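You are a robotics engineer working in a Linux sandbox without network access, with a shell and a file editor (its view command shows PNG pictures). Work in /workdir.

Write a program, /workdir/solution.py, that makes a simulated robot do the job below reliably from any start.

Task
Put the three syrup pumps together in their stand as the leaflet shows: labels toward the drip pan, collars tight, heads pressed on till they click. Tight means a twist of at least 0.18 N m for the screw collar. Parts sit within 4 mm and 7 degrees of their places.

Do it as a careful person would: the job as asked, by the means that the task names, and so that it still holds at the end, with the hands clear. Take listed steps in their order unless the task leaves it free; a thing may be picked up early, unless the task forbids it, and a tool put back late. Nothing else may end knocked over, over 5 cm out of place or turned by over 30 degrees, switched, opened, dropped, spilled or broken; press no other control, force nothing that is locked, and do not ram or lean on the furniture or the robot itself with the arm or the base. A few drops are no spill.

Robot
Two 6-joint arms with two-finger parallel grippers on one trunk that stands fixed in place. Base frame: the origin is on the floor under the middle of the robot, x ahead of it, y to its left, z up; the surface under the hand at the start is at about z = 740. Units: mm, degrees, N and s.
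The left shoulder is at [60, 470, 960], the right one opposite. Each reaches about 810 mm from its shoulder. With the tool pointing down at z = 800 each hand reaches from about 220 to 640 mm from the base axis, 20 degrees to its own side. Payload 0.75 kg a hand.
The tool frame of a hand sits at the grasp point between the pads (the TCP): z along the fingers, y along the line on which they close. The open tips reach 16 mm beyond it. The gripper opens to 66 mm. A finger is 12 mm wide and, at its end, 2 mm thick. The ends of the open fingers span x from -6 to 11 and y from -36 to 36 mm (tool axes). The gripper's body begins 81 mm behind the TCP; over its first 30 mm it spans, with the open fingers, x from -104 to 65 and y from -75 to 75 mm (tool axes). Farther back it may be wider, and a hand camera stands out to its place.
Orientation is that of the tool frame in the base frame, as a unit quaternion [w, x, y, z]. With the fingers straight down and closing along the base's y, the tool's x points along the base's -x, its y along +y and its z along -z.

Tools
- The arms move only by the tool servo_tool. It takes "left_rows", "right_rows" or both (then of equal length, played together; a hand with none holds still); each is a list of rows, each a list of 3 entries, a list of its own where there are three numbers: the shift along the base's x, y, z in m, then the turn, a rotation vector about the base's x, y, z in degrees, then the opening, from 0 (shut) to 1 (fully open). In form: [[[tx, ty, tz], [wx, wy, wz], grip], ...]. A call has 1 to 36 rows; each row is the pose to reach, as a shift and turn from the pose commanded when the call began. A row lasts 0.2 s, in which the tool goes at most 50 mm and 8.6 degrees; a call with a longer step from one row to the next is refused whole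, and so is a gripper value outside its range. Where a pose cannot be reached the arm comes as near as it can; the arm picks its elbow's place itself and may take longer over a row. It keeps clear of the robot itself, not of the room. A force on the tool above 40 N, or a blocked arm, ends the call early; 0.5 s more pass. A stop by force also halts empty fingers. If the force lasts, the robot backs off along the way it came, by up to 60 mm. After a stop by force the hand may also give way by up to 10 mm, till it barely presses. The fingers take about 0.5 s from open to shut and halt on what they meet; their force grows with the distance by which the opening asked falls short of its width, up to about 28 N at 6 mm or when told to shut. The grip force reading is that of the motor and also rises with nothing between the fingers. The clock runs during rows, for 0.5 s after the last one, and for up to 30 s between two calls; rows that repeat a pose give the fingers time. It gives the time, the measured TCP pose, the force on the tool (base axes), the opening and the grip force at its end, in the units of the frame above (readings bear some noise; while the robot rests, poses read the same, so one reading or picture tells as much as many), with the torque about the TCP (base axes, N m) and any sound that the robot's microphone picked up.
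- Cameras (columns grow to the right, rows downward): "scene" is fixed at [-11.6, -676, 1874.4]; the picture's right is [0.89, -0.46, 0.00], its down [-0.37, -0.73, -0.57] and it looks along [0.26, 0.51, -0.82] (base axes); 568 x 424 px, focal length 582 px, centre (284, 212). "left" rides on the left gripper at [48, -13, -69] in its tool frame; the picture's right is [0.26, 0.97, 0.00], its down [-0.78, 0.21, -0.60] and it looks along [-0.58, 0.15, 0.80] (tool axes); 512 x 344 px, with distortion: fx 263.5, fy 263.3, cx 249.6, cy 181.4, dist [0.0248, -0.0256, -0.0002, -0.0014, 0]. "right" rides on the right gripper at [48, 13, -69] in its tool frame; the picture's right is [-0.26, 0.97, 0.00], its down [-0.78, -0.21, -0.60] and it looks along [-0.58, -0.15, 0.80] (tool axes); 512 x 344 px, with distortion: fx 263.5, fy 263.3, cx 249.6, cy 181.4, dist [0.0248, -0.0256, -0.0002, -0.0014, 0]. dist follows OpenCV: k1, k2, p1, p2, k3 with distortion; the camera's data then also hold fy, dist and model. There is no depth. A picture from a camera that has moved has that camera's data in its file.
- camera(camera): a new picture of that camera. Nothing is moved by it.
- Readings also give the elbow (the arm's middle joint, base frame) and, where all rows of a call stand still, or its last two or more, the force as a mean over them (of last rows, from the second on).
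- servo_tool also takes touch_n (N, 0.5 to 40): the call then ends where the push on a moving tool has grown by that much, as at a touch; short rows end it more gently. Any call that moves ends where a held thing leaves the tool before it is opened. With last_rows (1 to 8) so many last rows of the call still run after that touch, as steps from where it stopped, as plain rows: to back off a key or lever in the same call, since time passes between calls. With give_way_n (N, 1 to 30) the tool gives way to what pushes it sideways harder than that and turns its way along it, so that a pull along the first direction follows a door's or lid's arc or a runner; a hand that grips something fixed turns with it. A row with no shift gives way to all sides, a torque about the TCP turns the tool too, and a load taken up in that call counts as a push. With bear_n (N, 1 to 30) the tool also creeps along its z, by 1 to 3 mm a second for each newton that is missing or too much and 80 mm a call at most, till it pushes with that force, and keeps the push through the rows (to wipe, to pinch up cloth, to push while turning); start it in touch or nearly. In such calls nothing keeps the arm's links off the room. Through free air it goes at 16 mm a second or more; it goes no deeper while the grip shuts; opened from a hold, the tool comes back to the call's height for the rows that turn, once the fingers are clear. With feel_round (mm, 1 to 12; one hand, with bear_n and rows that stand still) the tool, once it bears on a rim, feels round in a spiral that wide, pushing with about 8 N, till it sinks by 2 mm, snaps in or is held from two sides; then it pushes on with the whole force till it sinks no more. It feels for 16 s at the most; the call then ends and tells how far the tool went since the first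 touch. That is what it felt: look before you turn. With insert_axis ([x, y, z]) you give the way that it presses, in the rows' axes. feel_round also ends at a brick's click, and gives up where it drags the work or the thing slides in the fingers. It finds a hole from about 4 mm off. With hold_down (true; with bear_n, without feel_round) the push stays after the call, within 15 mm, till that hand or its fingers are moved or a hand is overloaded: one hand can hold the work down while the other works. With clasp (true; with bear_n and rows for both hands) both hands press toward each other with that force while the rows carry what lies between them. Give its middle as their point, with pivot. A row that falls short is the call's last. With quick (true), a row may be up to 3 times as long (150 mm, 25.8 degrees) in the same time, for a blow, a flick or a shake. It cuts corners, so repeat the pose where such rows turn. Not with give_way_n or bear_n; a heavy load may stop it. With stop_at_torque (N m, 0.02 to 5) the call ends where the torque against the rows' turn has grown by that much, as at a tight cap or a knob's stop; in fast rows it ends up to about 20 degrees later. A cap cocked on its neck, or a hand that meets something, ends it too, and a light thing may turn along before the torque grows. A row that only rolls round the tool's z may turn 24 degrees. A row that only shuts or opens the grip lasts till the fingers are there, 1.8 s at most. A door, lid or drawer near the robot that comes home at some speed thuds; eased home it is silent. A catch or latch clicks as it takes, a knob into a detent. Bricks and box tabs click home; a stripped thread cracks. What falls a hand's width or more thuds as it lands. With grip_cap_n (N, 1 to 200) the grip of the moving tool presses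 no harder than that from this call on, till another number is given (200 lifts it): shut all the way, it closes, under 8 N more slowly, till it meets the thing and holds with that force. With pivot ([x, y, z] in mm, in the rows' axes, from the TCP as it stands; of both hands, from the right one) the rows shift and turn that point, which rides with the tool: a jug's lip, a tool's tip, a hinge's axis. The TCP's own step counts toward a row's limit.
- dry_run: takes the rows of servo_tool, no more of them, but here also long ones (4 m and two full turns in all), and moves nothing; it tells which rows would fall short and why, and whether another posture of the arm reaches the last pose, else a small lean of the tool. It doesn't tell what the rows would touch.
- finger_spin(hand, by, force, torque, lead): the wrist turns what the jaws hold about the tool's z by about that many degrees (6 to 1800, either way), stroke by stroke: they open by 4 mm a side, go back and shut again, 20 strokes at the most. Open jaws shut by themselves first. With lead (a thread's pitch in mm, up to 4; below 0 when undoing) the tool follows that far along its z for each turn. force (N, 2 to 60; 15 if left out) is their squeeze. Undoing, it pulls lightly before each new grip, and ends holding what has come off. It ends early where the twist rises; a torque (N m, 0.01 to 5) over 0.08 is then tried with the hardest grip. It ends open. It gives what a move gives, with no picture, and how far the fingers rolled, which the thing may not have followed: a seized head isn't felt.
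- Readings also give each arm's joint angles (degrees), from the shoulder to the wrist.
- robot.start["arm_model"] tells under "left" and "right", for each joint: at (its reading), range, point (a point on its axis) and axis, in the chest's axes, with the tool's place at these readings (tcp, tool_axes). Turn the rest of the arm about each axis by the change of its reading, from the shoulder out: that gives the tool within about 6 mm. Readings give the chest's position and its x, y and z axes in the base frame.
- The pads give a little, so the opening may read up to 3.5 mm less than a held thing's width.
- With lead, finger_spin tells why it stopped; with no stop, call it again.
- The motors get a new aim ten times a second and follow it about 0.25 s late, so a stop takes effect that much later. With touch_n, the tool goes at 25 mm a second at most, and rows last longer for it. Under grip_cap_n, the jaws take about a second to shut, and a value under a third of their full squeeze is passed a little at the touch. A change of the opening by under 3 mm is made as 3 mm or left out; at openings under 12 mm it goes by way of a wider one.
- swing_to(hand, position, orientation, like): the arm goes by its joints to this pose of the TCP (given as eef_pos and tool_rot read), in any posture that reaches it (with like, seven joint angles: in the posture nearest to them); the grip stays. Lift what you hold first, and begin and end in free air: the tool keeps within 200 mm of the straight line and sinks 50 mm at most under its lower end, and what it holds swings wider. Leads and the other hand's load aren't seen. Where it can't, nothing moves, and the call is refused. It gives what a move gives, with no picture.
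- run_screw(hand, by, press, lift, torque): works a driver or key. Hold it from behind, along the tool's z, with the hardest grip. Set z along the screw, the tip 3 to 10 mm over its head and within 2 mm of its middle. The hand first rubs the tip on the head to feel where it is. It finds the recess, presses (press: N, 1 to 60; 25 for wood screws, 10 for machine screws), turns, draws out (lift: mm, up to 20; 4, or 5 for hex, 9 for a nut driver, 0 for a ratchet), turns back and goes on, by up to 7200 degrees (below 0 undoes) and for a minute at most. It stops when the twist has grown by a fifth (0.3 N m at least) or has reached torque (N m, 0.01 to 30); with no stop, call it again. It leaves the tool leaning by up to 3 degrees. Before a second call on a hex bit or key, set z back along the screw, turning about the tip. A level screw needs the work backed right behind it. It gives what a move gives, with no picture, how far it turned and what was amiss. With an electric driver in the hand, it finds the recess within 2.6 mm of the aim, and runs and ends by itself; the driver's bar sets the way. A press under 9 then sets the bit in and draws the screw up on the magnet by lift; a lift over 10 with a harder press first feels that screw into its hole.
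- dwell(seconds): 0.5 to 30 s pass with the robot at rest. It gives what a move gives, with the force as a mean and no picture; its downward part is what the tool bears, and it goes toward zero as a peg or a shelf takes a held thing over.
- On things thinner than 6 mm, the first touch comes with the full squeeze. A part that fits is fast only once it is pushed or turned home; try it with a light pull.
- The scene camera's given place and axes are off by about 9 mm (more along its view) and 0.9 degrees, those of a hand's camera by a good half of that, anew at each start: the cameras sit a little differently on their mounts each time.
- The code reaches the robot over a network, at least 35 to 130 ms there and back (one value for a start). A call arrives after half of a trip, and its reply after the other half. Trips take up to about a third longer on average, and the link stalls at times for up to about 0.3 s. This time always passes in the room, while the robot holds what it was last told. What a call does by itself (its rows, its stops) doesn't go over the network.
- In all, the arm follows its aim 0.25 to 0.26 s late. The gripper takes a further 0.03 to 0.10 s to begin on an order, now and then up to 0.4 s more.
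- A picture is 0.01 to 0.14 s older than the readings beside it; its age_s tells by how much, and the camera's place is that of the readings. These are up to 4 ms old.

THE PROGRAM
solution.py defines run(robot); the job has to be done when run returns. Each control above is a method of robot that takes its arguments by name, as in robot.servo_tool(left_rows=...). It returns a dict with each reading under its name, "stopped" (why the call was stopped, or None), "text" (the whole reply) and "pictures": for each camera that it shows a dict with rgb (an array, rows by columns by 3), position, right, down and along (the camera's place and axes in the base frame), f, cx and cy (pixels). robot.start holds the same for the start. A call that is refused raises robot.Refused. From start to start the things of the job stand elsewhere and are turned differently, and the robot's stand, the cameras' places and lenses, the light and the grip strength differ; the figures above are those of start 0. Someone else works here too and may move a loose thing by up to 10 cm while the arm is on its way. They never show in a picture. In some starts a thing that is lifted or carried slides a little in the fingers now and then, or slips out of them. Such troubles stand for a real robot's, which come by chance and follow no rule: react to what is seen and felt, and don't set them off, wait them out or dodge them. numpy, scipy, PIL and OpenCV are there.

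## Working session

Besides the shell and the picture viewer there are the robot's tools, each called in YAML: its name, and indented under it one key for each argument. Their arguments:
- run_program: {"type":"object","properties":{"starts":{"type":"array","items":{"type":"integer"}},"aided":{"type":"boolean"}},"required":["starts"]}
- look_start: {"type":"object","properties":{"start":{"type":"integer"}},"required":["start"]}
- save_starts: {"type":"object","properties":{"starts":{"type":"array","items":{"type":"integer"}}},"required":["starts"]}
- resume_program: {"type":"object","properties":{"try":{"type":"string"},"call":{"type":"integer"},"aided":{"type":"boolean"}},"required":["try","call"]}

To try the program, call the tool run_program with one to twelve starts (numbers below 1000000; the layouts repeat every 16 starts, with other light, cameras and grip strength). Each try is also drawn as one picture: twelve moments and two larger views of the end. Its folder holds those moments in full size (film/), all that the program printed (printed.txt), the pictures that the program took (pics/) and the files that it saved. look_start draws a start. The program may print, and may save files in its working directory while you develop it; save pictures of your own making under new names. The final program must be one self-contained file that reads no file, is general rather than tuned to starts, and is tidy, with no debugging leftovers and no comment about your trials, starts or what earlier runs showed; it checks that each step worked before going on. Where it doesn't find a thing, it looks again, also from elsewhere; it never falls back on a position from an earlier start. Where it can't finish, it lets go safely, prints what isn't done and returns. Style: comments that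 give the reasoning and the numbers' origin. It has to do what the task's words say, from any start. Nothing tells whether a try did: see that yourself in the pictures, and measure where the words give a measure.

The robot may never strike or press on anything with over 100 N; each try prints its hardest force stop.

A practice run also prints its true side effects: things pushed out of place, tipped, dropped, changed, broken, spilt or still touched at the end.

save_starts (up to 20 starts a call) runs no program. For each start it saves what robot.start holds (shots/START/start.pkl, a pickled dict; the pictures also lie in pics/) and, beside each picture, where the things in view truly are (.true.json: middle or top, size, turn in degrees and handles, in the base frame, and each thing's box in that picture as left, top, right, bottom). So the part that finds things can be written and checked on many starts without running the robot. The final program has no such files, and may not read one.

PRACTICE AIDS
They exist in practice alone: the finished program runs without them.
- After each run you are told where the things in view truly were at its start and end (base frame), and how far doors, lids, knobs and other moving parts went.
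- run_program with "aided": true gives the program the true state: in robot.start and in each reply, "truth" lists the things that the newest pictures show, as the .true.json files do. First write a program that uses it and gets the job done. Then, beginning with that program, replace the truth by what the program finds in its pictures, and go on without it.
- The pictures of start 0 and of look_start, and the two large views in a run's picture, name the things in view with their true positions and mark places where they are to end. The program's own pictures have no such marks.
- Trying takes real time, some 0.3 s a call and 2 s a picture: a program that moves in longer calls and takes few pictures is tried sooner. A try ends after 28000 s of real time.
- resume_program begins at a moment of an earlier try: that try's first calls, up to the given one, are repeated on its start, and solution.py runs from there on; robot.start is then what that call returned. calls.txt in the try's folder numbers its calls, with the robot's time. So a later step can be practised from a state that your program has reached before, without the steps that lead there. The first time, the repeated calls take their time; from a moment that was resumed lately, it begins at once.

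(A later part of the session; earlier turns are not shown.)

View /workdir/dev/v.png

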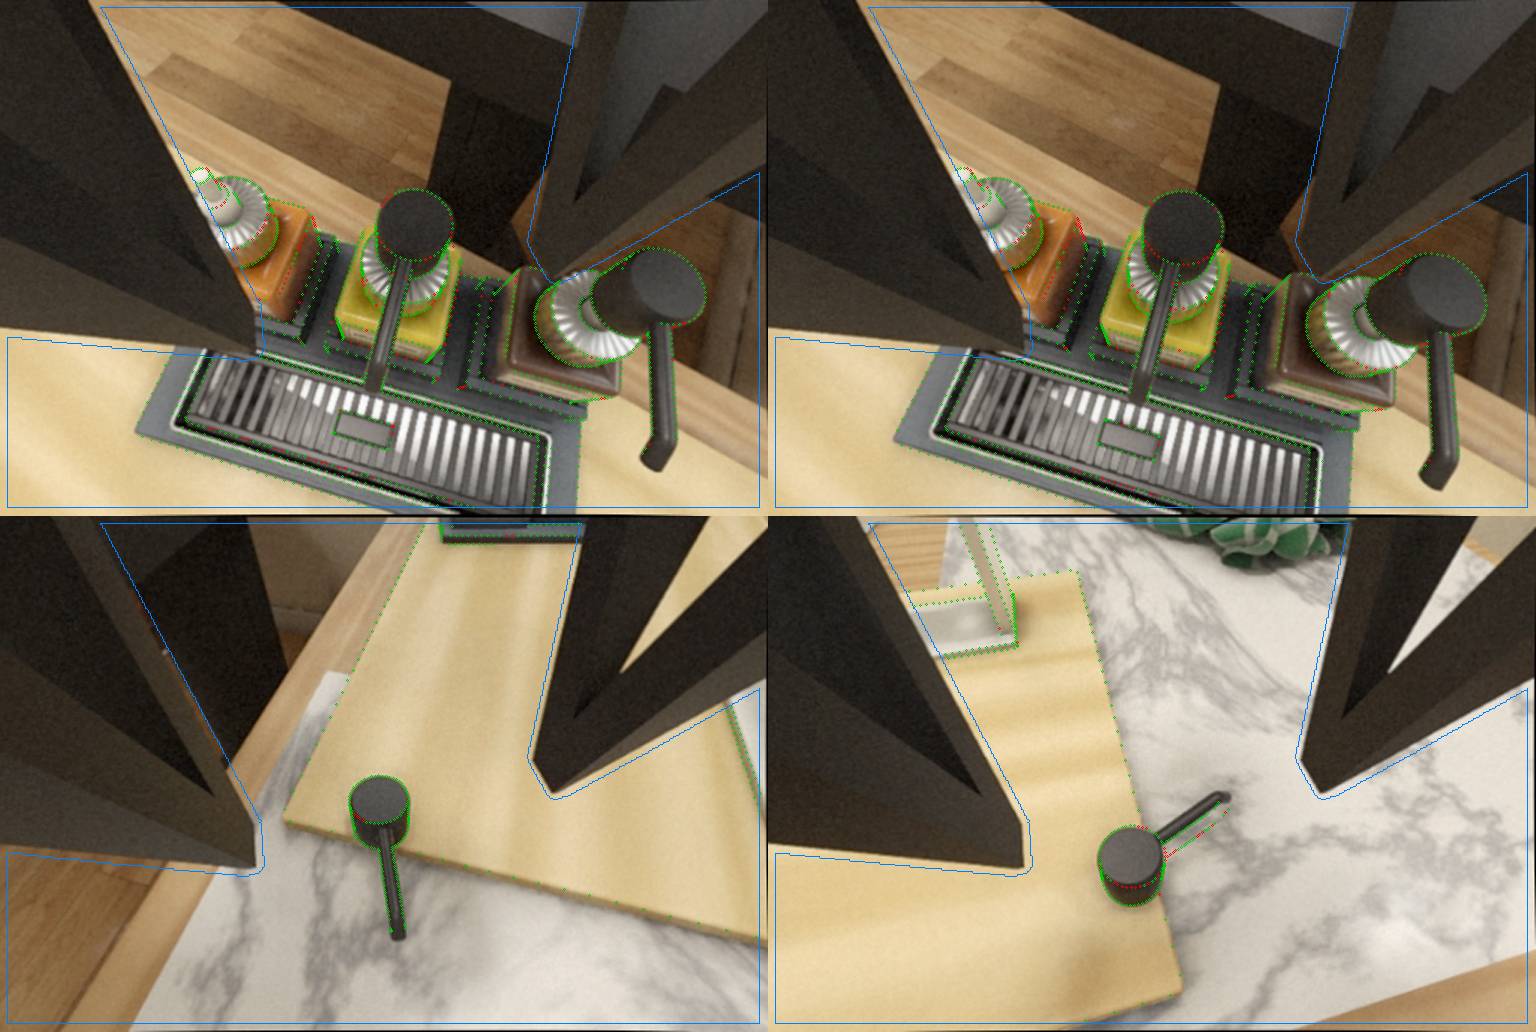

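```bash
cd /workdir/dev; wc -l src/*.py; cat build.sh; cat ed.py; cat src/00_base.py src/10_kin.py
```

```text
   104 src/00_base.py
    63 src/10_kin.py
   286 src/20_shapes.py
   198 src/30_view.py
   334 src/40_world.py
   169 src/45_find.py
   156 src/50_arm.py
   118 src/60_plan.py
    65 src/70_move.py
   204 src/72_look.py
   259 src/74_handle.py
   144 src/76_stand.py
   330 src/80_job.py
   123 src/90_dev.py
  2553 total
#!/bin/bash
cd /workdir; cat dev/src/[0-9]*.py "$@" > solution.py; python -c "compile(open('solution.py').read(),'s','exec')"
def sub(f,a,b,n=1):
    p='/workdir/dev/src/'+f; s=open(p).read(); assert s.count(a)>=1,(f,a); assert n!=1 or s.count(a)==1,(f,a,s.count(a)); open(p,'w').write(s.replace(a,b))
def between(f,a,b,new):
    p='/workdir/dev/src/'+f; s=open(p).read(); i=s.index(a); j=s.index(b,i) if b else len(s); open(p,'w').write(s[:i]+new+s[j:])
import itertools

import cv2
import numpy as np
from scipy.linalg import block_diag
from scipy.spatial.transform import Rotation

# --------------------------------------------------------------------------------------
# Poses: 4 x 4 matrices in mm; turns are rotation vectors in degrees
# --------------------------------------------------------------------------------------
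UP = np.array([0., 0., 1.])


def rot(turn):
    return cv2.Rodrigues(np.radians(np.asarray(turn, float)))[0]


def turn_of(R):
    return np.degrees(Rotation.from_matrix(R[..., :3, :3]).as_rotvec())


def spin(axis, degrees):
    """Poses that turn about a coordinate axis (0, 1, 2), one for each angle."""
    a = np.radians(np.asarray(degrees, float))
    T = np.zeros(a.shape + (4, 4)) + np.eye(4)
    i, j = (axis + 1) % 3, (axis + 2) % 3
    T[..., i, i] = T[..., j, j] = np.cos(a)
    T[..., j, i], T[..., i, j] = np.sin(a), -np.sin(a)
    return T


def frame(place=(0, 0, 0), R=None):
    T = np.eye(4)
    T[:3, 3] = place
    if R is not None:
        T[:3, :3] = R
    return T


def upright(x, y, z, yaw=0.):
    return frame((x, y, z)) @ spin(2, yaw)


def inv(T):
    return np.linalg.inv(T)


def app(T, points):
    return np.asarray(points, float) @ T[:3, :3].T + T[:3, 3]


def shifted(T, by):
    T = T.copy()
    T[..., :3, 3] += by
    return T


def raised(T, by):
    return shifted(T, UP * by)


def nudge(T, d):
    """The pose shifted by d[:3] and turned by d[3:] about its own origin (base axes)."""
    return frame(T[:3, 3] + d[:3], rot(d[3:]) @ T[:3, :3])


def gap(A, B):
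    """What nudges B onto A."""
    return np.r_[A[:3, 3] - B[:3, 3], turn_of(A[:3, :3] @ B[:3, :3].T)]


def norm(v):
    return np.linalg.norm(v, axis=-1)


def unit(v):
    return v / np.maximum(norm(v), 1e-9)[..., None]


def wrap(degrees, period=360.):
    return (degrees + period / 2) % period - period / 2


def yaw_of(T):
    return np.degrees(np.arctan2(T[..., 1, 0] - T[..., 0, 1], T[..., 0, 0] + T[..., 1, 1]))


def tilt_of(T):
    return np.degrees(np.arccos(np.clip(T[..., 2, 2], -1, 1)))


def lattice(*axes):
    return np.stack(np.meshgrid(*axes, indexing='ij'), -1).reshape(-1, len(axes))


def carry(offset):
    """How a small shift and turn about one point shows at a point that lies `offset` from it."""
    M = np.eye(6)
    M[:3, 3:] = np.radians(np.cross(np.eye(3), offset).T)
    return M


class Trouble(Exception):
    """A step did not work out; the caller looks again and tries anew, or gives up."""


# --------------------------------------------------------------------------------------
# Arm geometry
# --------------------------------------------------------------------------------------
class Linkage:
    """Waist, shoulder, elbow and a wrist whose three axes meet, as robot.start describes them.

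    The left arm mirrors the right one; its signs are flipped so that one set of formulas serves.
    """
    JOINTS = [0, 1, 3, 4, 5, 6]     # the third of the seven readings is no joint

    def __init__(self, start, side):
        model = start['arm_model'][side]
        points = np.array(model['point'])[self.JOINTS]
        way = np.sign(model['axis'][0][2])
        self.signs = np.array([way, 1, 1, way, 1, way])
        self.range = np.sort(np.array(model['range'])[self.JOINTS] * self.signs[:, None], axis=1)
        self.shoulder = points[1] + start['chest position']
        upper = points[2] - points[1]
        self.lengths = norm(np.array([upper, points[4] - points[2], model['tcp'] - points[4]]))
        heading = spin(2, way * model['at'][0])[:3, 0]
        self.crook = np.degrees(np.arctan2(upper @ heading, upper[2])) - model['at'][1]

    def forward(self, q):
        """Tool pose, and a point on each joint's axis with that axis."""
        waist = frame(self.shoulder) @ spin(2, q[0])
        elbow = waist @ spin(1, q[1] + self.crook) @ frame(UP * self.lengths[0]) @ spin(1, q[2] - self.crook)
        wrist = elbow @ frame(UP * self.lengths[1]) @ spin(2, q[3])
        tool = wrist @ spin(1, q[4]) @ spin(2, q[5]) @ frame(UP * self.lengths[2])
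        links = np.array([waist, waist, elbow, wrist, wrist, tool])
        return tool, links[:, :3, 3], links[np.arange(6), :3, [2, 1, 1, 2, 1, 2]]

    def jacobian(self, q, at=None):
        """Shift (mm) and turn (degrees) of the hand at a point, per degree of each joint."""
        tool, points, axes = self.forward(q)
        at = tool[:3, 3] if at is None else at
        return np.vstack([np.radians(np.cross(axes, at - points)).T, axes.T])

    def inverse(self, T):
        """Joint angles with the elbow up and the wrist bent down; a straight elbow if too far."""
        a, b, c = self.lengths
        w = T[..., :3, 3] - c * T[..., :3, 2] - self.shoulder
        q0 = np.degrees(np.arctan2(w[..., 1], w[..., 0]))
        bend = np.arccos(np.clip(((w * w).sum(-1) - a * a - b * b) / (2 * a * b), -1, 1))
        lean = np.arctan2(norm(w[..., :2]), w[..., 2]) - np.arctan2(b * np.sin(bend), a + b * np.cos(bend))
        q1, q2 = np.degrees(lean) - self.crook, np.degrees(bend) + self.crook
        W = spin(1, -q1 - q2) @ spin(2, -q0) @ T
        q3 = np.degrees(np.arctan2(W[..., 1, 2], W[..., 0, 2]))
        q5 = np.degrees(np.arctan2(W[..., 2, 1], -W[..., 2, 0]))
        return np.stack([q0, q1, q2, q3, tilt_of(W), q5], -1)

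    def read(self, reply, side):
        """Joint angles from all readings together: each alone is rounded and a little noisy."""
        q = np.array(reply[side + '_joint angles'])[self.JOINTS] * self.signs
        tool, points, axes = self.forward(q)
        w, x, y, z = reply[side + '_tool_rot']
        read = frame(reply[side + '_eef_pos'], Rotation.from_quat([x, y, z, w]).as_matrix())
        elbow = self.jacobian(q, points[2])[:3] * [1, 1, 0, 0, 0, 0]
        noise = np.repeat([.04, .04, .2, .06, .2], 3)
        A = np.vstack([np.eye(6), self.jacobian(q), elbow]) / noise[:, None]
        b = np.r_[np.zeros(6), gap(read, tool), reply[side + '_elbow'] - points[2]] / noise
        return q + np.linalg.lstsq(A, b, rcond=None)[0]
```

```bash
cd /workdir/dev; cat src/74_handle.py
```

```text
# --------------------------------------------------------------------------------------
# Picking and placing
# --------------------------------------------------------------------------------------
HOVER = 45.     # the hand comes down on a thing from this high
DETOUR = 5.     # what it costs to put a thing down on the way, against the efforts of the arms
# Where to try next when a part misses its opening, in units of its play there.
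PECKS = np.array([(0, 0), (0, 0), (1.1, 0), (-1.1, 0), (0, 1.1), (0, -1.1), (1.7, 1.7), (-1.7, -1.7), (1.7, -1.7), (-1.7, 1.7)])
# Heights are in mm above the seat. For each part: the height at which it is clear of its base; its play;
# and its gates, each with the heights aimed at in turn and the ones that show it is through.
FITTINGS = {
    'bottle': (26, .9, {26: [(18, 21), (10, 13), (-3, 3.5)]}),      # the pocket's rim
    'pan': (6, 1., {}),                                             # see `corner`
    'grate': (16, 2.2, {16: [(8, 12), (-3, 3.5)]}),                 # the pan's rim
    'pump': (76, 1.2, {76: [(64, 70)], 13: [(3, 8), (-3, 4)]}),     # its tube, then its body enter the neck
    'collar': (39, .9, {8: [(-3, 3.2)]}),                           # over the stem, then onto the neck
    'head': (10.4, .7, {10.4: [(1.5, 8.8)]}),                       # onto the stem, down to the catch at 5
}


class Handler(Observer):
    def usable(self, arm, holds, openings, pose, rise, thing, extra=()):
        """The cost of each hold with a thing at a pose, the hand coming down to it from `rise` above."""
        tools = pose @ holds
        cost = effort(arm.body, tools) + .5 * strain(arm.body, raised(tools, rise))
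        cost[tilt_of(tools) < 120] = np.inf
        if thing.kind == 'head' and pose[2, 3] > BOARD + NECK:      # a hand that leans much presses it askew
            cost += (np.maximum(150 - tilt_of(tools), 0) / 5) ** 2
        obstacles = self.obstacles(self.world.load_of(thing) if thing.kind == 'rack' else [thing]) + list(extra)
        q = arm.body.solve(tools)
        forearms = shifted(spin(2, q[:, 0]) @ spin(1, q[:, 1] + q[:, 2]), (tools @ [0, 0, -arm.links.lengths[2], 1])[:, :3])
        for opening in np.unique(openings):
            some = np.isfinite(cost) & (openings == opening)
            if some.any():
                gaps = np.min([room(raised(tools[some], h), hand_balls(opening), obstacles, 15) for h in (0, 20, 40)] +
                              [room(forearms[some], FOREARM, obstacles, 15)], 0)
                cost[some] += np.where(gaps > .5, np.exp(-gaps / 3) * 3, np.inf)
        return cost

    def usable_as_held(self, arm, pose, rise):
        return self.usable(arm, inv(arm.held.pose)[None], np.array([arm.width + 14]), pose, rise, arm.held)[0]

    def costs(self, thing, pose, rise=HOVER, extra=()):
        grips = GRIPS[thing.kind]
        return np.array([self.usable(arm, grips.holds, grips.openings, pose, rise, thing, extra) for arm in self.arms])

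    def free_poses(self, thing, rests, keep_off=()):
        """Poses on free parts of the board, for each rest and turn: one near the thing, one that both arms reach."""
        shape, poses = thing.shape, []
        spots = app(self.board.pose, lattice(np.linspace(-120, 120, 9), np.linspace(-360, 360, 25), [0]))
        obstacles = self.obstacles([thing, self.board]) + list(keep_off)
        reaches = np.array([norm((spots - arm.links.shoulder)[:, :2]) for arm in self.arms])
        near = norm(spots - app(self.world.where(thing), shape.middle)) + 2 * np.maximum(reaches.min(0) - 520, 0)
        outside = shape.skin[::len(shape.skin) // 40 + 1]
        for rest, turn in itertools.product(rests, AROUND[::2]):
            T = spin(2, turn) @ rest
            there = shifted(np.repeat(T[None], len(spots), 0), spots - app(T, shape.middle) * [1, 1, 0])
            corners = np.einsum('nij,bj->nbi', inv(self.board.pose) @ there, np.c_[outside, np.ones(len(outside))])
            gaps = room(raised(there, 5), as_balls(outside), obstacles, 35, table=False)
            free = (gaps > 16) & (np.abs(corners[..., :2]) < [146, 396]).all((1, 2))
            crowding = np.where(free, 4 * (35 - gaps), np.inf)
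            poses += [there[i] for i in {np.argmin(crowding + near), np.argmin(crowding + 2 * reaches.max(0))} if free[i]]
        return poses

    def lift_for(self, thing):
        return max(HOVER, FITTINGS[thing.kind][0] + 10) if thing.base else HOVER

    def plan(self, thing, goals, rise):
        """The next move toward one of some poses: cost, arm, grip, and a goal's index or a pose on the way.

        Where no one grip serves at both ends, the thing is put down once or twice and taken anew.
        """
        extra = GRIPS[thing.kind].costs
        taking = self.costs(thing, thing.squared, self.lift_for(thing)) + extra + thing.shunned
        ends = np.where(extra < FETCH, 1.5 * np.array([self.costs(thing, goal, rise) for goal in goals]), np.inf)
        targets = list(range(len(goals)))
        if (taking + ends).min() > 2 * DETOUR and np.isfinite(taking).any() and np.isfinite(ends).any():
            lying = raised(thing.pose, -app(thing.pose, thing.shape.skin)[:, 2].min())
            rests = [rest for rest in RESTS[thing.kind] if tilt_of(rest) < tilt_of(lying) - 45] or RESTS[thing.kind][:1]
            if 45 < tilt_of(lying) < 135:
                rests = rests + [lying] + RIGHTING * (thing.kind == 'head')
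            stops = self.free_poses(thing, rests + [lying] * (thing.kind == 'pump' and tilt_of(lying) < 45))
            there, onward = np.array([self.costs(thing, stop) for stop in stops]), ends.min(0)
            after = np.array([cost if come_to_rest(stop) is stop else self.costs(thing, come_to_rest(stop))
                              for stop, cost in zip(stops, there)])
            for _ in range(2 * len(stops[:1])):
                via = there + DETOUR + (after + extra + onward).min((1, 2), keepdims=True)
                onward = np.minimum(onward, via.min(0))
            ends, targets = np.concatenate([ends, via]) if stops else ends, targets + stops
        total = taking + ends
        i, side, grip = np.unravel_index(total.argmin(), total.shape)
        return total.min(), self.arms[side], grip, targets[i]

    def reach_for(self, arm, thing, hold, opening, within=1.2):
        """Bring the open fingers round a thing, looking at it twice on the way down; tells whether they got there."""
        wide = room(raised(thing.squared @ hold, HOVER)[None], hand_balls(OPEN), self.obstacles())[0] > 8
        arm.opening = OPEN if wide else opening
        self.travel(arm, raised(thing.squared @ hold, HOVER))
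        self.world.loosen(thing, .35 * thing.leeway)
        seen = self.look(arm, thing)
        if not seen and not thing.base:
            raise Trouble(f'the {thing.name} is not where it was')
        arm.opening = opening
        arm.glide(raised(thing.squared @ hold, 22))
        if not self.look(arm, thing) and not seen:
            raise Trouble(f'the {thing.name} is not where it was')
        arm.glide(raised(thing.squared @ hold, 6))
        arm.settle(thing.squared @ hold, within)
        arm.relax()
        # A fingertip that stands on the board's edge leaves the hand a little high, which does no harm.
        miss = gap(arm.pose(), thing.squared @ hold)
        return norm(miss[:2]) < 3.5 and -4 < miss[2] < 6

    def take(self, arm, thing, grip):
        grips = GRIPS[thing.kind]
        hold = grips.holds[grip]
        there = self.reach_for(arm, thing, hold, grips.openings[grip])
        if there:
            arm.set_fingers(0)
        # The pads give, so the opening reads a little less than the width.
        if not there or not -min(4, .6 * grips.widths[grip]) < arm.width - grips.widths[grip] < 4:
            thing.shunned = thing.shunned + 4 * grips.likeness(grip)
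            raise Trouble(f'the fingers did not close on the {thing.name}')
        in_hand = inv(arm.pose()) @ thing.squared
        in_hand[1, 3] -= app(in_hand, app(hold, PAD))[1]      # the fingers have centred it
        self.world.put(thing, in_hand, [.7, .4, .7, 1, 1, 1], arm.side)
        arm.held, arm.grasp = thing, arm.width

    def pick_up(self, arm, thing, grip):
        lift = self.lift_for(thing) - 15 * (not thing.base)
        self.take(arm, thing, grip)
        arm.glide(raised(arm.pose(), lift), 8)
        self.watch_load(arm)

    def watch_load(self, arm):
        """See how the held thing lies in the fingers; it may have slid or swung."""
        thing = arm.held
        if arm.empty:
            raise Trouble(f'the {thing.name} has slipped out')
        self.world.loosen(thing, [.25, .03, .3, .1, .2 + .7 * thing.bumped, .3])
        return self.world.see(self.snap(arm))

    def let_go(self, arm, base=None, seat=None):
        """Open the fingers without a jolt and draw them away upward."""
        thing = arm.held
        if seat is None:
            self.world.put(thing, self.world.where(thing), 2 * PLAY, hand=arm.body)
        else:
            self.world.put(thing, base.pose @ seat, 2 * PLAY, base=base)
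        arm.held = None
        arm.relax()
        arm.set_fingers(arm.width + 14)
        if thing.kind == 'head' and tilt_of(arm.pose()) < 150:
            arm.glide(arm.pose() @ frame(-20 * UP))     # a finger may be under the spout
        arm.glide(raised(arm.pose(), HOVER), 8)
        arm.opening = OPEN

    def tool_for(self, arm, pose):
        """Where the tool has to be for the held thing to have a pose."""
        tool = pose @ inv(arm.held.pose)
        q = arm.body.solve(tool)
        if norm(gap(arm.body.tool(q), tool)) > 2 or (np.abs(q - arm.links.range.mean(1)) > np.ptp(arm.links.range, axis=1) / 2).any():
            raise Trouble(f'the {arm.held.name} cannot be brought there as it is held')
        return tool

    def put_down(self, arm, pose):
        thing = arm.held
        self.travel(arm, self.tool_for(arm, raised(pose, 25)))
        self.watch_load(arm)
        arm.glide(self.tool_for(arm, raised(pose, 5)))
        arm.glide(self.tool_for(arm, raised(pose, -3)), 2., learn=False)
        self.let_go(arm)
        thing.pose = come_to_rest(thing.pose)
        if not self.inspect(thing):
            self.seek(thing)

    def put_aside(self, arm):
        """Put the held thing down anywhere that its hold allows, if need be just as it hangs."""
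        thing, there = arm.held, self.world.where(arm.held)
        for rests in (RESTS[thing.kind], [raised(there, -app(there, thing.shape.skin)[:, 2].min())]):
            poses = self.free_poses(thing, rests)
            costs = [self.usable_as_held(arm, pose, HOVER) + tilt_of(pose) / 20 for pose in poses]
            if np.isfinite(costs).any():
                return self.put_down(arm, poses[np.argmin(costs)])
        raise Trouble(f'there is no place to put the {thing.name}')

    def insert(self, arm, base, seat):
        """Lower the held thing through its gates to a seat on a base.

        The arm is too soft to feel a touch, but a part that is in line sinks past a gate, and one that
        is not stays on top. That one is lifted, looked at, and tried a little to one side.
        """
        thing, world = arm.held, self.world
        clear, play, gates = FITTINGS[thing.kind]

        def tool(height, aside=(0, 0)):
            return self.tool_for(arm, base.pose @ seat @ frame((*aside, height)))

        def sinks(aim, aside):
            arm.glide(tool(aim, aside), 3.5, learn=False)
            return self.height(thing, base, seat)

        self.travel(arm, tool(clear + 20))
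        world.loosen(self.stand, [.7, .7, 0, 0, 0, .3])
        fits = self.watch_load(arm)
        if thing.kind == 'head' and not (base in fits and fits[base].count > 30):
            # Seen from above, the head hides the stem, so the hand steps back to show it.
            self.travel(arm, shifted(tool(clear + 35), -35 * unit(arm.pose()[:3, 0] * [1, 1, 0])))
            self.watch_load(arm)
            self.travel(arm, tool(clear + 20))
        if self.stand.misses:
            raise Trouble('the stand is not where it was')
        if thing.kind == 'pan':
            return self.corner(arm, base.pose @ seat)
        # A square part has to clear its opening at all four corners.
        corners = lattice([-1, 1], [-1, 1], [0]) * thing.shape.high * (thing.kind in ('bottle', 'grate'))
        for gate, stages in gates.items():
            for i, aside in enumerate(PECKS * play):
                if i or gate == max(gates):
                    arm.glide(tool(gate + 8))
                    self.watch_load(arm)
                    if thing.misses > 1:
                        raise Trouble(f'the {thing.name} has shifted in the fingers')
                    arm.settle(tool(gate + 3, aside), min(play, 1.2), app(thing.pose, corners + UP * (max(gates) - gate)))
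                if all(sinks(aim, aside) < through for aim, through in stages):
                    break
                thing.bumped = True
            else:
                raise Trouble(f'the {thing.name} does not go in')

    def corner(self, arm, goal):
        """The pan hinges in the pinch and its ends are out of sight, so it cannot be lined up to a millimetre.

        One corner is dipped well inside the frame and drawn into the frame's corner; then the rest drops in.
        """
        x, y, _ = app(inv(arm.held.pose), PAD)
        side = np.array([np.sign(x + 5), np.sign(y), 1])
        corner = side * SHAPES['pan'].high * [1, 1, 0]
        # The other two sides then lie about as high as the frame.
        dipped = frame(corner, rot([-5 * side[1], 1.2 * side[0], 0])) @ frame(-corner)

        def tool(place, lean):
            return self.tool_for(arm, goal @ frame(side * place) @ lean)

        arm.glide(tool((-6, -5, 15), dipped))
        arm.settle(tool((-6, -5, 9), dipped), 1.5)
        for place in ((-6, -5, -2), (-6, 4, -2)):
            arm.glide(tool(place, dipped), 2.5, learn=False)
        # Friction holds the soft arm back, so it is aimed ever farther till the pan has come to the frame's end.
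        for beyond in (5, 9, 13):
            arm.glide(tool((beyond, 3, -2), dipped), 2.5, learn=False)
            if side[0] * (inv(goal) @ self.world.where(arm.held))[0, 3] > -1:
                break
        for place in ((beyond - 1, 3, -3), (0, 0, -2)):
            arm.glide(tool(place, np.eye(4)), 1.5, learn=False)

    def height(self, thing, base, seat):
        return (inv(base.pose @ seat) @ self.world.where(thing))[2, 3]
```

```bash
cd /workdir/dev; cat src/72_look.py src/45_find.py
```

```text
# --------------------------------------------------------------------------------------
# Looking
# --------------------------------------------------------------------------------------
FIELD = (200, -500), (740, 680)     # corners of the part of the table that the hands can reach


class Observer(Mover):
    def snap(self, arm):
        picture = self.robot.camera(camera=arm.side)['pictures'][arm.side]
        view = View(picture, arm.side, arm.links.inverse(camera_pose(picture) @ inv(arm.body.nominal)), arm.width)
        view.mask(arm.body.mount)
        return view

    def look(self, arm, thing):
        """Take a picture, correct everything by it, and tell whether it shows a thing where it should be."""
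        fit = self.world.see(self.snap(arm)).get(thing)
        return fit is not None and fit.good

    def vantage(self, arm, points, distance, earlier=(), along=None, floor=0.):
        """A pose from which the camera sees some points clear of the fingers: its cost, it, the line of sight.

        The line of sight is to differ from the earlier ones, and to run along a given one if there is one.
        """
        yaw, tilt, roll = lattice(AROUND, [-25, -12, 0, 15, 30, 42], [-15, 0, 15]).T
        poses = spin(2, yaw) @ spin(1, 180 - tilt) @ spin(0, roll)
        eyes = poses @ arm.body.mount
        sights = eyes[:, :3, :3] @ unit(np.array([0, -.22, 1]))     # 12 degrees off the middle, away from the fingers
        places = points.mean(0) - sights * distance
        poses[:, :3, 3] = places - eyes[:, :3, 3]
        cost = .5 * effort(arm.body, poses) + norm(arm.body.solve(poses) - arm.body.q) / 200
        cost += arm.parked + 5 * bool(arm.held)
        cost += sum(3 * np.exp(-(norm(sights - before) / .45) ** 2) for before in earlier)
        cost += 0 if along is None else 8 * norm(sights - along) ** 2
        cost[poses[:, 2, 3] < floor] = np.inf
        obstacles, best = self.obstacles(), (np.inf, None, None)
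        screens = [(shape, pose) for shape, pose in obstacles if shape.distance(app(inv(pose), points)).max() > 3]
        for i in np.argsort(cost):
            if cost[i] >= best[0]:
                break
            if room(poses[i, None], self.balls(arm), obstacles)[0] > 22:
                hidden = np.any([shape.hides(app(inv(pose), places[i]), app(inv(pose), points))
                                 for shape, pose in screens] + [np.zeros(len(points))], axis=0)
                best = min(best, (cost[i] + 6 * hidden.mean(), poses[i], sights[i]), key=lambda option: option[0])
        return best

    def face(self, points, distance, earlier, arms=None, **wishes):
        """Bring the handiest camera to a vantage; gives its arm, or None if there is no vantage."""
        options = [(*self.vantage(arm, points, distance, earlier[-3:], **wishes), arm) for arm in arms or self.arms]
        _, pose, sight, arm = min(options, key=lambda option: option[0])
        if pose is None:
            return None
        earlier.append(sight)
        try:
            self.travel(arm, pose, wishes.get('floor', 0))
        except Trouble as trouble:
            if any(other.held for other in self.arms):
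                raise
            print('on the way to a picture:', trouble)
            return None
        return arm

    def inspect(self, thing, distance=150):
        """Whether close pictures from different sides show a thing about where it should be."""
        points = app(thing.pose, thing.shape.skin[::len(thing.shape.skin) // 30 + 1])
        points, earlier, views = points[points[:, 2] >= np.median(points[:, 2]) - 1], [], []
        # It may have been moved, so the fingertips stay 20 mm higher than it and all that it carries.
        floor = max(app(part.pose, part.shape.skin)[:, 2].max() for part in self.world.load_of(thing)) + TIP + 20
        for _ in range(3):
            arm = (self.face(points, distance + thing.shape.reach / 2, earlier, floor=floor) or
                   self.face(points, distance + 100 + thing.shape.reach / 2, earlier, floor=floor))
            if arm:
                views.append(self.snap(arm))
                self.world.see(views[-1], [other for other in self.world.known() if other not in self.world.load_of(thing)])
            if len(views) > 1 and self.world.measure(thing, views):
                return True
        return len(views) > 1 and not thing.base and self.recognise(thing, views)

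    def recognise(self, thing, views):
        """Search close pictures for a loose thing that lies otherwise than it was thought to."""
        centre, reach = thing.middle[:2], thing.shape.reach + 70
        self.world.lose(thing)
        search = Search(self.world, views, centre - reach, centre + reach)
        for grade, pose in search.find(thing, (TABLE, BOARD)):
            if grade > .85 and search.possible(thing, pose):
                self.accept(thing, pose, search)
                break
        return not thing.lost

    def accept(self, thing, pose, search):
        self.world.move(thing, pose)
        self.world.adopt(thing, [self.world.fit(view, thing.shape, pose, [2, 2, 2, .5, .5, 1], thing, believed=False)
                                 for view, _ in search.nearest(thing.shape, pose)])

    def tour(self, targets, arms=None):
        """Pictures of these places from high above, where nothing unknown can be in the way."""
        views, earlier = [], []
        for x, y in targets:
            for inward in (0, .1, .2):
                target = np.array([[x + (300 - x) * inward, y * (1 - inward), BOARD + 20]])
                arm = self.face(target, 280, earlier, arms, floor=HIGH, along=-UP * .4)
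                if arm:
                    views.append(self.snap(arm))
                    break
        return views

    def overview(self, shift):
        """Both arms go over their halves in two rows, and both look at the middle."""
        return [view for arm, ys in zip(self.arms, ((10, 70, 220, 370, 520), (90, 30, -110, -240, -370)))
                for view in self.tour([(x + shift[0], y + shift[1]) for i, y in enumerate(ys)
                                       for x in (360, 560)[::(-1) ** i]], [arm])]

    def calibrate(self, views):
        """Find the stand in a single view; its many crisp edges then tell both arms' errors."""
        world, stand = self.world, self.stand
        for view in views[::3]:
            world.see_fingers(view)
        for view in views:
            view.mask(world.bodies[view.side].mount)
        for view in views:
            for pose in Search(world, [view], *FIELD).guesses('stand', np.eye(4), [BOARD])[:2]:
                fit = world.fit(view, stand.shape, pose, [5, 5, 0, 0, 0, 3])
                if fit.grade > .93 and fit.seen == 1:
                    world.put(stand, pose, [20, 20, .2, .05, .05, 8])
                    stand.firm = True
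                    for other in sorted(views, key=lambda other: other is not view):
                        world.see(other)
                    return True
        return False

    def survey(self):
        """Find everything, the large things first, and go over the table again for what is missing."""
        world, board, views = self.world, self.board, []
        for shift in ((0, 0), (40, -60), (-40, 60)):
            views += self.overview(shift)
            if self.stand.lost and not self.calibrate(views):
                continue
            if board.lost:
                pose = Search(world, views, *FIELD).guesses('board', np.eye(4), [BOARD])[0]
                world.put(board, upright(*pose[:2, 3], BOARD, wrap(yaw_of(pose), 180)), [4, 6, .2, .05, .05, 1])
                for view in views:
                    world.see(view, [board])
                points = app(board.pose, lattice(np.linspace(-130, 130, 8), np.linspace(-380, 380, 20), [0]))
                for side in world.bodies:
                    shots = [(view, world.camera(view)) for view in views if view.side == side]
                    world.wood[side] = np.median(np.vstack([view.colours(camera, points[view.shows(camera, points)])
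                                                            for view, camera in shots
                                                            if view.shows(camera, points).any()]), 0)
            for kinds in (('rack', 'pan', 'grate', 'bottle'), ('collar', 'head')):
                self.discover([t for t in world.things if t.lost and t.kind in kinds], views, FIELD, (TABLE, BOARD))
            if not any(thing.lost for thing in world.things):
                break
        return not board.lost

    def discover(self, things, views, patch, heights):
        """Search some views for lost things; what is not beyond doubt has to bear a close look."""
        world, search = self.world, Search(self.world, views, *patch)
        for thing in things:
            options = (match for match in search.find(thing, heights) if search.possible(thing, match[1]))
            for grade, pose in itertools.islice(options, 3):
                if grade > .9:
                    self.accept(thing, pose, search)
                elif grade > .6:
                    world.move(thing, pose)
                    if not self.inspect(thing):
                        world.lose(thing)
                if not thing.lost:
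                    break

    def seek(self, thing):
        """Find a thing again: round where it last was, since it is moved by 10 cm at most, then everywhere."""
        self.world.lose(thing)
        centre, heights = thing.middle[:2], (TABLE, BOARD)
        for turn in (0, 30):
            around = centre + spin(2, np.arange(0, 360, 60) + turn)[:, :2, 0] * (70 + 2 * turn)
            reach = 150 + thing.shape.reach + 2 * turn
            self.discover([thing], self.tour(np.clip(around, *FIELD)), (centre - reach, centre + reach), heights)
            heights = (TABLE, BOARD, BOARD + 10, BOARD + 23)    # it may have fallen on the stand or the grate
            if not thing.lost:
                return
        self.discover([thing], self.overview((0, 0)), FIELD, heights)
        thing.searches += thing.lost

    def find_label(self, bottle):
        """Look at one face after another till the label's is clear, and make that the bottle's front."""
        tried, earlier = np.zeros(4), []
        for _ in range(5):
            if np.diff(np.sort(bottle.faces))[-1] > 3.2:
                break
            options = []
            for face in range(4):
                T = bottle.pose @ spin(2, 90 * face)
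                points = app(T, lattice([-16, 0, 16], [-29], [31, 42, 55]))
                along = unit(T[:3, 1] - UP * .9)
                cost = min(self.vantage(arm, points, 190, along=along)[0] for arm in self.arms)
                options.append((cost + 6 * tried[face] - np.clip(bottle.faces[face], -6, 1) * 1.5, face, points, along))
            _, face, points, along = min(options, key=lambda option: option[0])
            tried[face] += 1
            arm = self.face(points, 190, earlier, along=along)
            if arm:
                self.look(arm, bottle)
        front = bottle.faces.argmax()
        bottle.pose, bottle.faces = bottle.pose @ spin(2, 90 * front), np.roll(bottle.faces, -front)


# --------------------------------------------------------------------------------------
# Finding things whose place is not known
# --------------------------------------------------------------------------------------
def resting(kind, *turns):
    """The pose of a thing that lies on the plane z = 0 after turns about x, y and z."""
    T = np.eye(4)
    for axis, degrees in turns:
        T = T @ spin(axis, degrees)
    return raised(T, -app(T, SHAPES[kind].skin)[:, 2].min())


# Upright first. A pump lies on its flange and the end of its tube, a head on its side and its spout.
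RESTS = {kind: [np.eye(4)] for kind in SHAPES}
RESTS['bottle'] += [resting('bottle', (0, 90))]
RESTS['pump'] = [resting('pump', (0, 83))]
RESTS['collar'] += [resting('collar', (0, 90)), resting('collar', (0, 180))]
RESTS['head'] += [resting('head', (1, 90), (2, 11)), resting('head', (1, -90), (2, -11)), resting('head', (1, 180))]
# Astride the board's edge, which is 10 mm high, a small part leans by so much as its width gives.
LEANING = {'head': [resting('head', (2, way), (0, 25), (2, -way)) for way in range(0, 360, 60)],
           'collar': [resting('collar', (0, 18))]}
PERIODS = {'stand': 360, 'head': 360, 'pump': 360}      # the others look the same after half a turn

# Colours against the board's, as logarithms: brightness, green over red, blue over red.
DARK, PALE = (-1.15, .05, .28), (.05, .09, .37)
COLOURS = {'head': DARK, 'grate': DARK, 'collar': PALE, 'pan': PALE, 'pump': PALE, 'rack': PALE,
           'stand': (-1., .19, .6), 'honey': (-.7, -.44, -1.3), 'mustard': (-.36, -.04, -1.), 'molasses': (-1.4, -.26, -.38)}
COLOUR_SPREAD = (.6, .2, .35)


class Search:
    """Looks for things in some views of a patch of the table.

    Each view is laid flat on planes at many heights. On the plane at an edge's true height
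    all views agree on it, and there a thing's level edges can be matched at every place and turn.
    """
    CELL, STEP = 2., 4.

    def __init__(self, world, views, low, high):
        self.world, self.views = world, [(view, world.camera(view)) for view in views]
        self.low, self.size = np.array(low), tuple(int(n) for n in np.subtract(high, low) / self.CELL)
        self.layers = {}

    def layer(self, level):
        if level not in self.layers:
            plane = np.c_[self.CELL * np.eye(4, 2), np.r_[self.low, TABLE + level * self.STEP, 1]]
            total, count = np.zeros(self.size[::-1] + (2,), np.float32), .7
            for view, camera in self.views:
                M = view.K @ inv(camera)[:3] @ plane
                flat, free = (cv2.warpPerspective(image, M, self.size, flags=cv2.WARP_INVERSE_MAP | cv2.INTER_LINEAR)
                              for image in (view.logged, view.free))
                depth = M[2, 0] * np.arange(self.size[0]) + M[2, 1] * np.arange(self.size[1])[:, None] + M[2, 2]
                # Beyond half a metre a pixel is larger than a cell.
                weight = (free * (depth > 0) * np.clip((520 - depth) / 200, 0, 1)).astype(np.float32)
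                total += edge_field(flat, .04) * weight[..., None]
                count = count + weight
            self.layers[level] = total / np.atleast_3d(count)
        return self.layers[level]

    def match(self, points, along):
        """How well edge points with these directions fit, for each place in the patch."""
        (w, h), score = self.size, np.zeros(self.size[::-1], np.float32)
        cells = np.round((points - TABLE * UP) / [self.CELL, self.CELL, self.STEP]).astype(int)
        for (i, j, level), way in zip(cells, -doubled(along) / len(points)):
            if abs(i) < w and abs(j) < h:
                part = self.layer(level)[max(j, 0):h + min(j, 0), max(i, 0):w + min(i, 0)]
                score[max(-j, 0):h - max(j, 0), max(-i, 0):w - max(i, 0)] += cv2.transform(part, way[None])
        return score

    def guesses(self, kind, rest, heights):
        """The poses, resting so on one of these heights, at which the most edges show; best first."""
        shape, found = SHAPES[kind], []
        points, along, _ = shape.outline(app(inv(rest), app(rest, shape.middle) + 600 * UP))
        along = along @ rest[:3, :3].T
        level = np.flatnonzero(np.abs(along[:, 2]) < .5)
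        level = level[np.linspace(0, len(level) - 1, min(len(level), 70)).astype(int)]
        # From one turn to the next the thing's ends move by two cells.
        turns = np.arange(0, PERIODS.get(kind, 180), np.degrees(2 * self.CELL / shape.reach))
        for height in heights:
            best, which = np.full(self.size[::-1], -1, np.float32), np.zeros(self.size[::-1])
            for turn in turns:
                T = upright(0, 0, height, turn)
                score = self.match(app(T @ rest, points[level]), unit(along[level, :2]) @ T[:2, :2].T)
                which[score > best] = turn
                best = np.maximum(best, score)
            for j, i in np.argwhere((best == cv2.dilate(best, np.ones((7, 7)))) & (best > .35 * best.max())):
                found.append((best[j, i], upright(*self.low + self.CELL * np.array([i, j]), height, which[j, i]) @ rest))
        return [pose for _, pose in sorted(found, key=lambda guess: -guess[0])[:300]]

    def nearest(self, shape, pose):
        """Up to six views that show the thing, nearest first."""
        points = app(pose, shape.skin)
        distances = [norm(camera[:3, 3] - points.mean(0)) for _, camera in self.views]
        return [self.views[i] for i in np.argsort(distances) if distances[i] < 400 + shape.reach
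                and self.views[i][0].shows(self.views[i][1], points).mean() > min(.3, 30 / shape.reach)][:6]

    def possible(self, thing, pose):
        """Whether a thing at this pose would rest on something, cut into nothing and have its colour."""
        name, shape = thing.name, thing.shape
        if name not in COLOURS:
            return True
        points = app(pose, shape.skin)
        depth, aside, _ = app(inv(self.world.things[1].pose @ EASEL_PLACE), points.mean(0))
        if depth > 0 and abs(aside) < EASEL.high[1]:
            return False        # that is a drawing on the leaflet
        column, gaps = np.vstack([points + UP * h for h in (0, 4, 8, 12)]), [np.inf]
        for other in self.world.in_place():
            if other.kind == thing.kind and norm(other.middle - app(pose, shape.middle)) < 24:
                return False    # that is the other one once more
            if other.kind != 'board' and norm(other.middle - points.mean(0)) < other.shape.reach + shape.reach + 5:
                gaps += [other.shape.distance(app(inv(other.pose), column)).min(),
                         shape.distance(app(inv(pose) @ other.pose, other.shape.skin)).min()]
        foot = points[:, 2].min()
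        if min(gaps) < -3 or foot < TABLE - 12 or (foot > BOARD + 9 and min(gaps) > 6):
            return False
        if name == 'stand' and len(self.world.load_of(thing)) > 1:
            return True
        inside, misfits = .3 * points.mean(0) + .7 * points, []
        for view, camera in self.nearest(shape, pose):
            shown = view.shows(camera, inside)
            if shown.any():
                red, green, blue = np.median(view.colours(camera, inside[shown]), 0) / self.world.wood[view.side] + .01
                tone = np.log([(red + green + blue) / 3, green / red, blue / red])
                misfits.append(norm((tone - COLOURS[name]) / COLOUR_SPREAD))
        # In some of the views another thing may stand in front.
        return len(misfits) > 0 and np.percentile(misfits, 30) < 1.2

    def fits(self, thing, pose, doubt, **options):
        """Fits to the nearest views, with what sits on the thing taken along."""
        load = [(other.shape, pose @ inv(thing.pose) @ other.pose) for other in self.world.load_of(thing)[1:]]
        fits = [self.world.fit(view, thing.shape, pose, doubt, screens=load, **options)
                for view, _ in self.nearest(thing.shape, pose)]
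        return [fit for fit in fits if fit.count]

    def confirm(self, thing, pose):
        """Fit a guess to the nearest views together; gives its grade and the pose."""
        world, shape = self.world, thing.shape
        doubt = np.repeat([3., min(np.degrees(6 / shape.reach), 10)], 3)
        for narrowing in (1, 1, .4, .1):
            fits = self.fits(thing, pose, doubt * narrowing)
            weight, pull = np.diag(doubt ** -2), np.zeros(6)
            for fit in fits:
                trust = np.linalg.inv(np.eye(6) + fit.weight @ fit.H @ world.P @ fit.H.T) * fit.share ** 2
                weight, pull = weight + trust @ fit.weight, pull + trust @ fit.pull
            pose = nudge(pose, np.linalg.solve(weight, pull))
        # A pose that hovers or is sunk in has probably taken one parallel edge for another.
        return joint_grade(fits) - .01 * np.clip(abs(self.hover(thing, pose)) - 6, 0, 10), pose

    def hover(self, thing, pose):
        """How high above the ground a thing at this pose would be; at the board's edge there is no telling."""
        height, margin = self.world.ground(app(pose, thing.shape.middle))
        return (app(pose, thing.shape.skin)[:, 2].min() - height) * (margin > 12)

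    def matches(self, thing, rests, heights, astride=False):
        found = []
        for rest in rests:
            guesses = (pose for pose in self.guesses(thing.kind, rest, heights)
                       if not (astride and self.world.ground(pose[:3, 3])[1] > 20)
                       and self.hover(thing, pose) > -5 and self.possible(thing, pose))
            found += [self.confirm(thing, pose) for pose in itertools.islice(guesses, 3 if astride else 8)]
        return found

    def find(self, thing, heights):
        """The likeliest poses of a thing, each with its grade, best first."""
        found = self.matches(thing, RESTS[thing.kind], heights)
        if not any(grade > .9 for grade, _ in found):
            found += self.matches(thing, LEANING.get(thing.kind, []), [TABLE], astride=True)
        return sorted(found, key=lambda match: -match[0])
```

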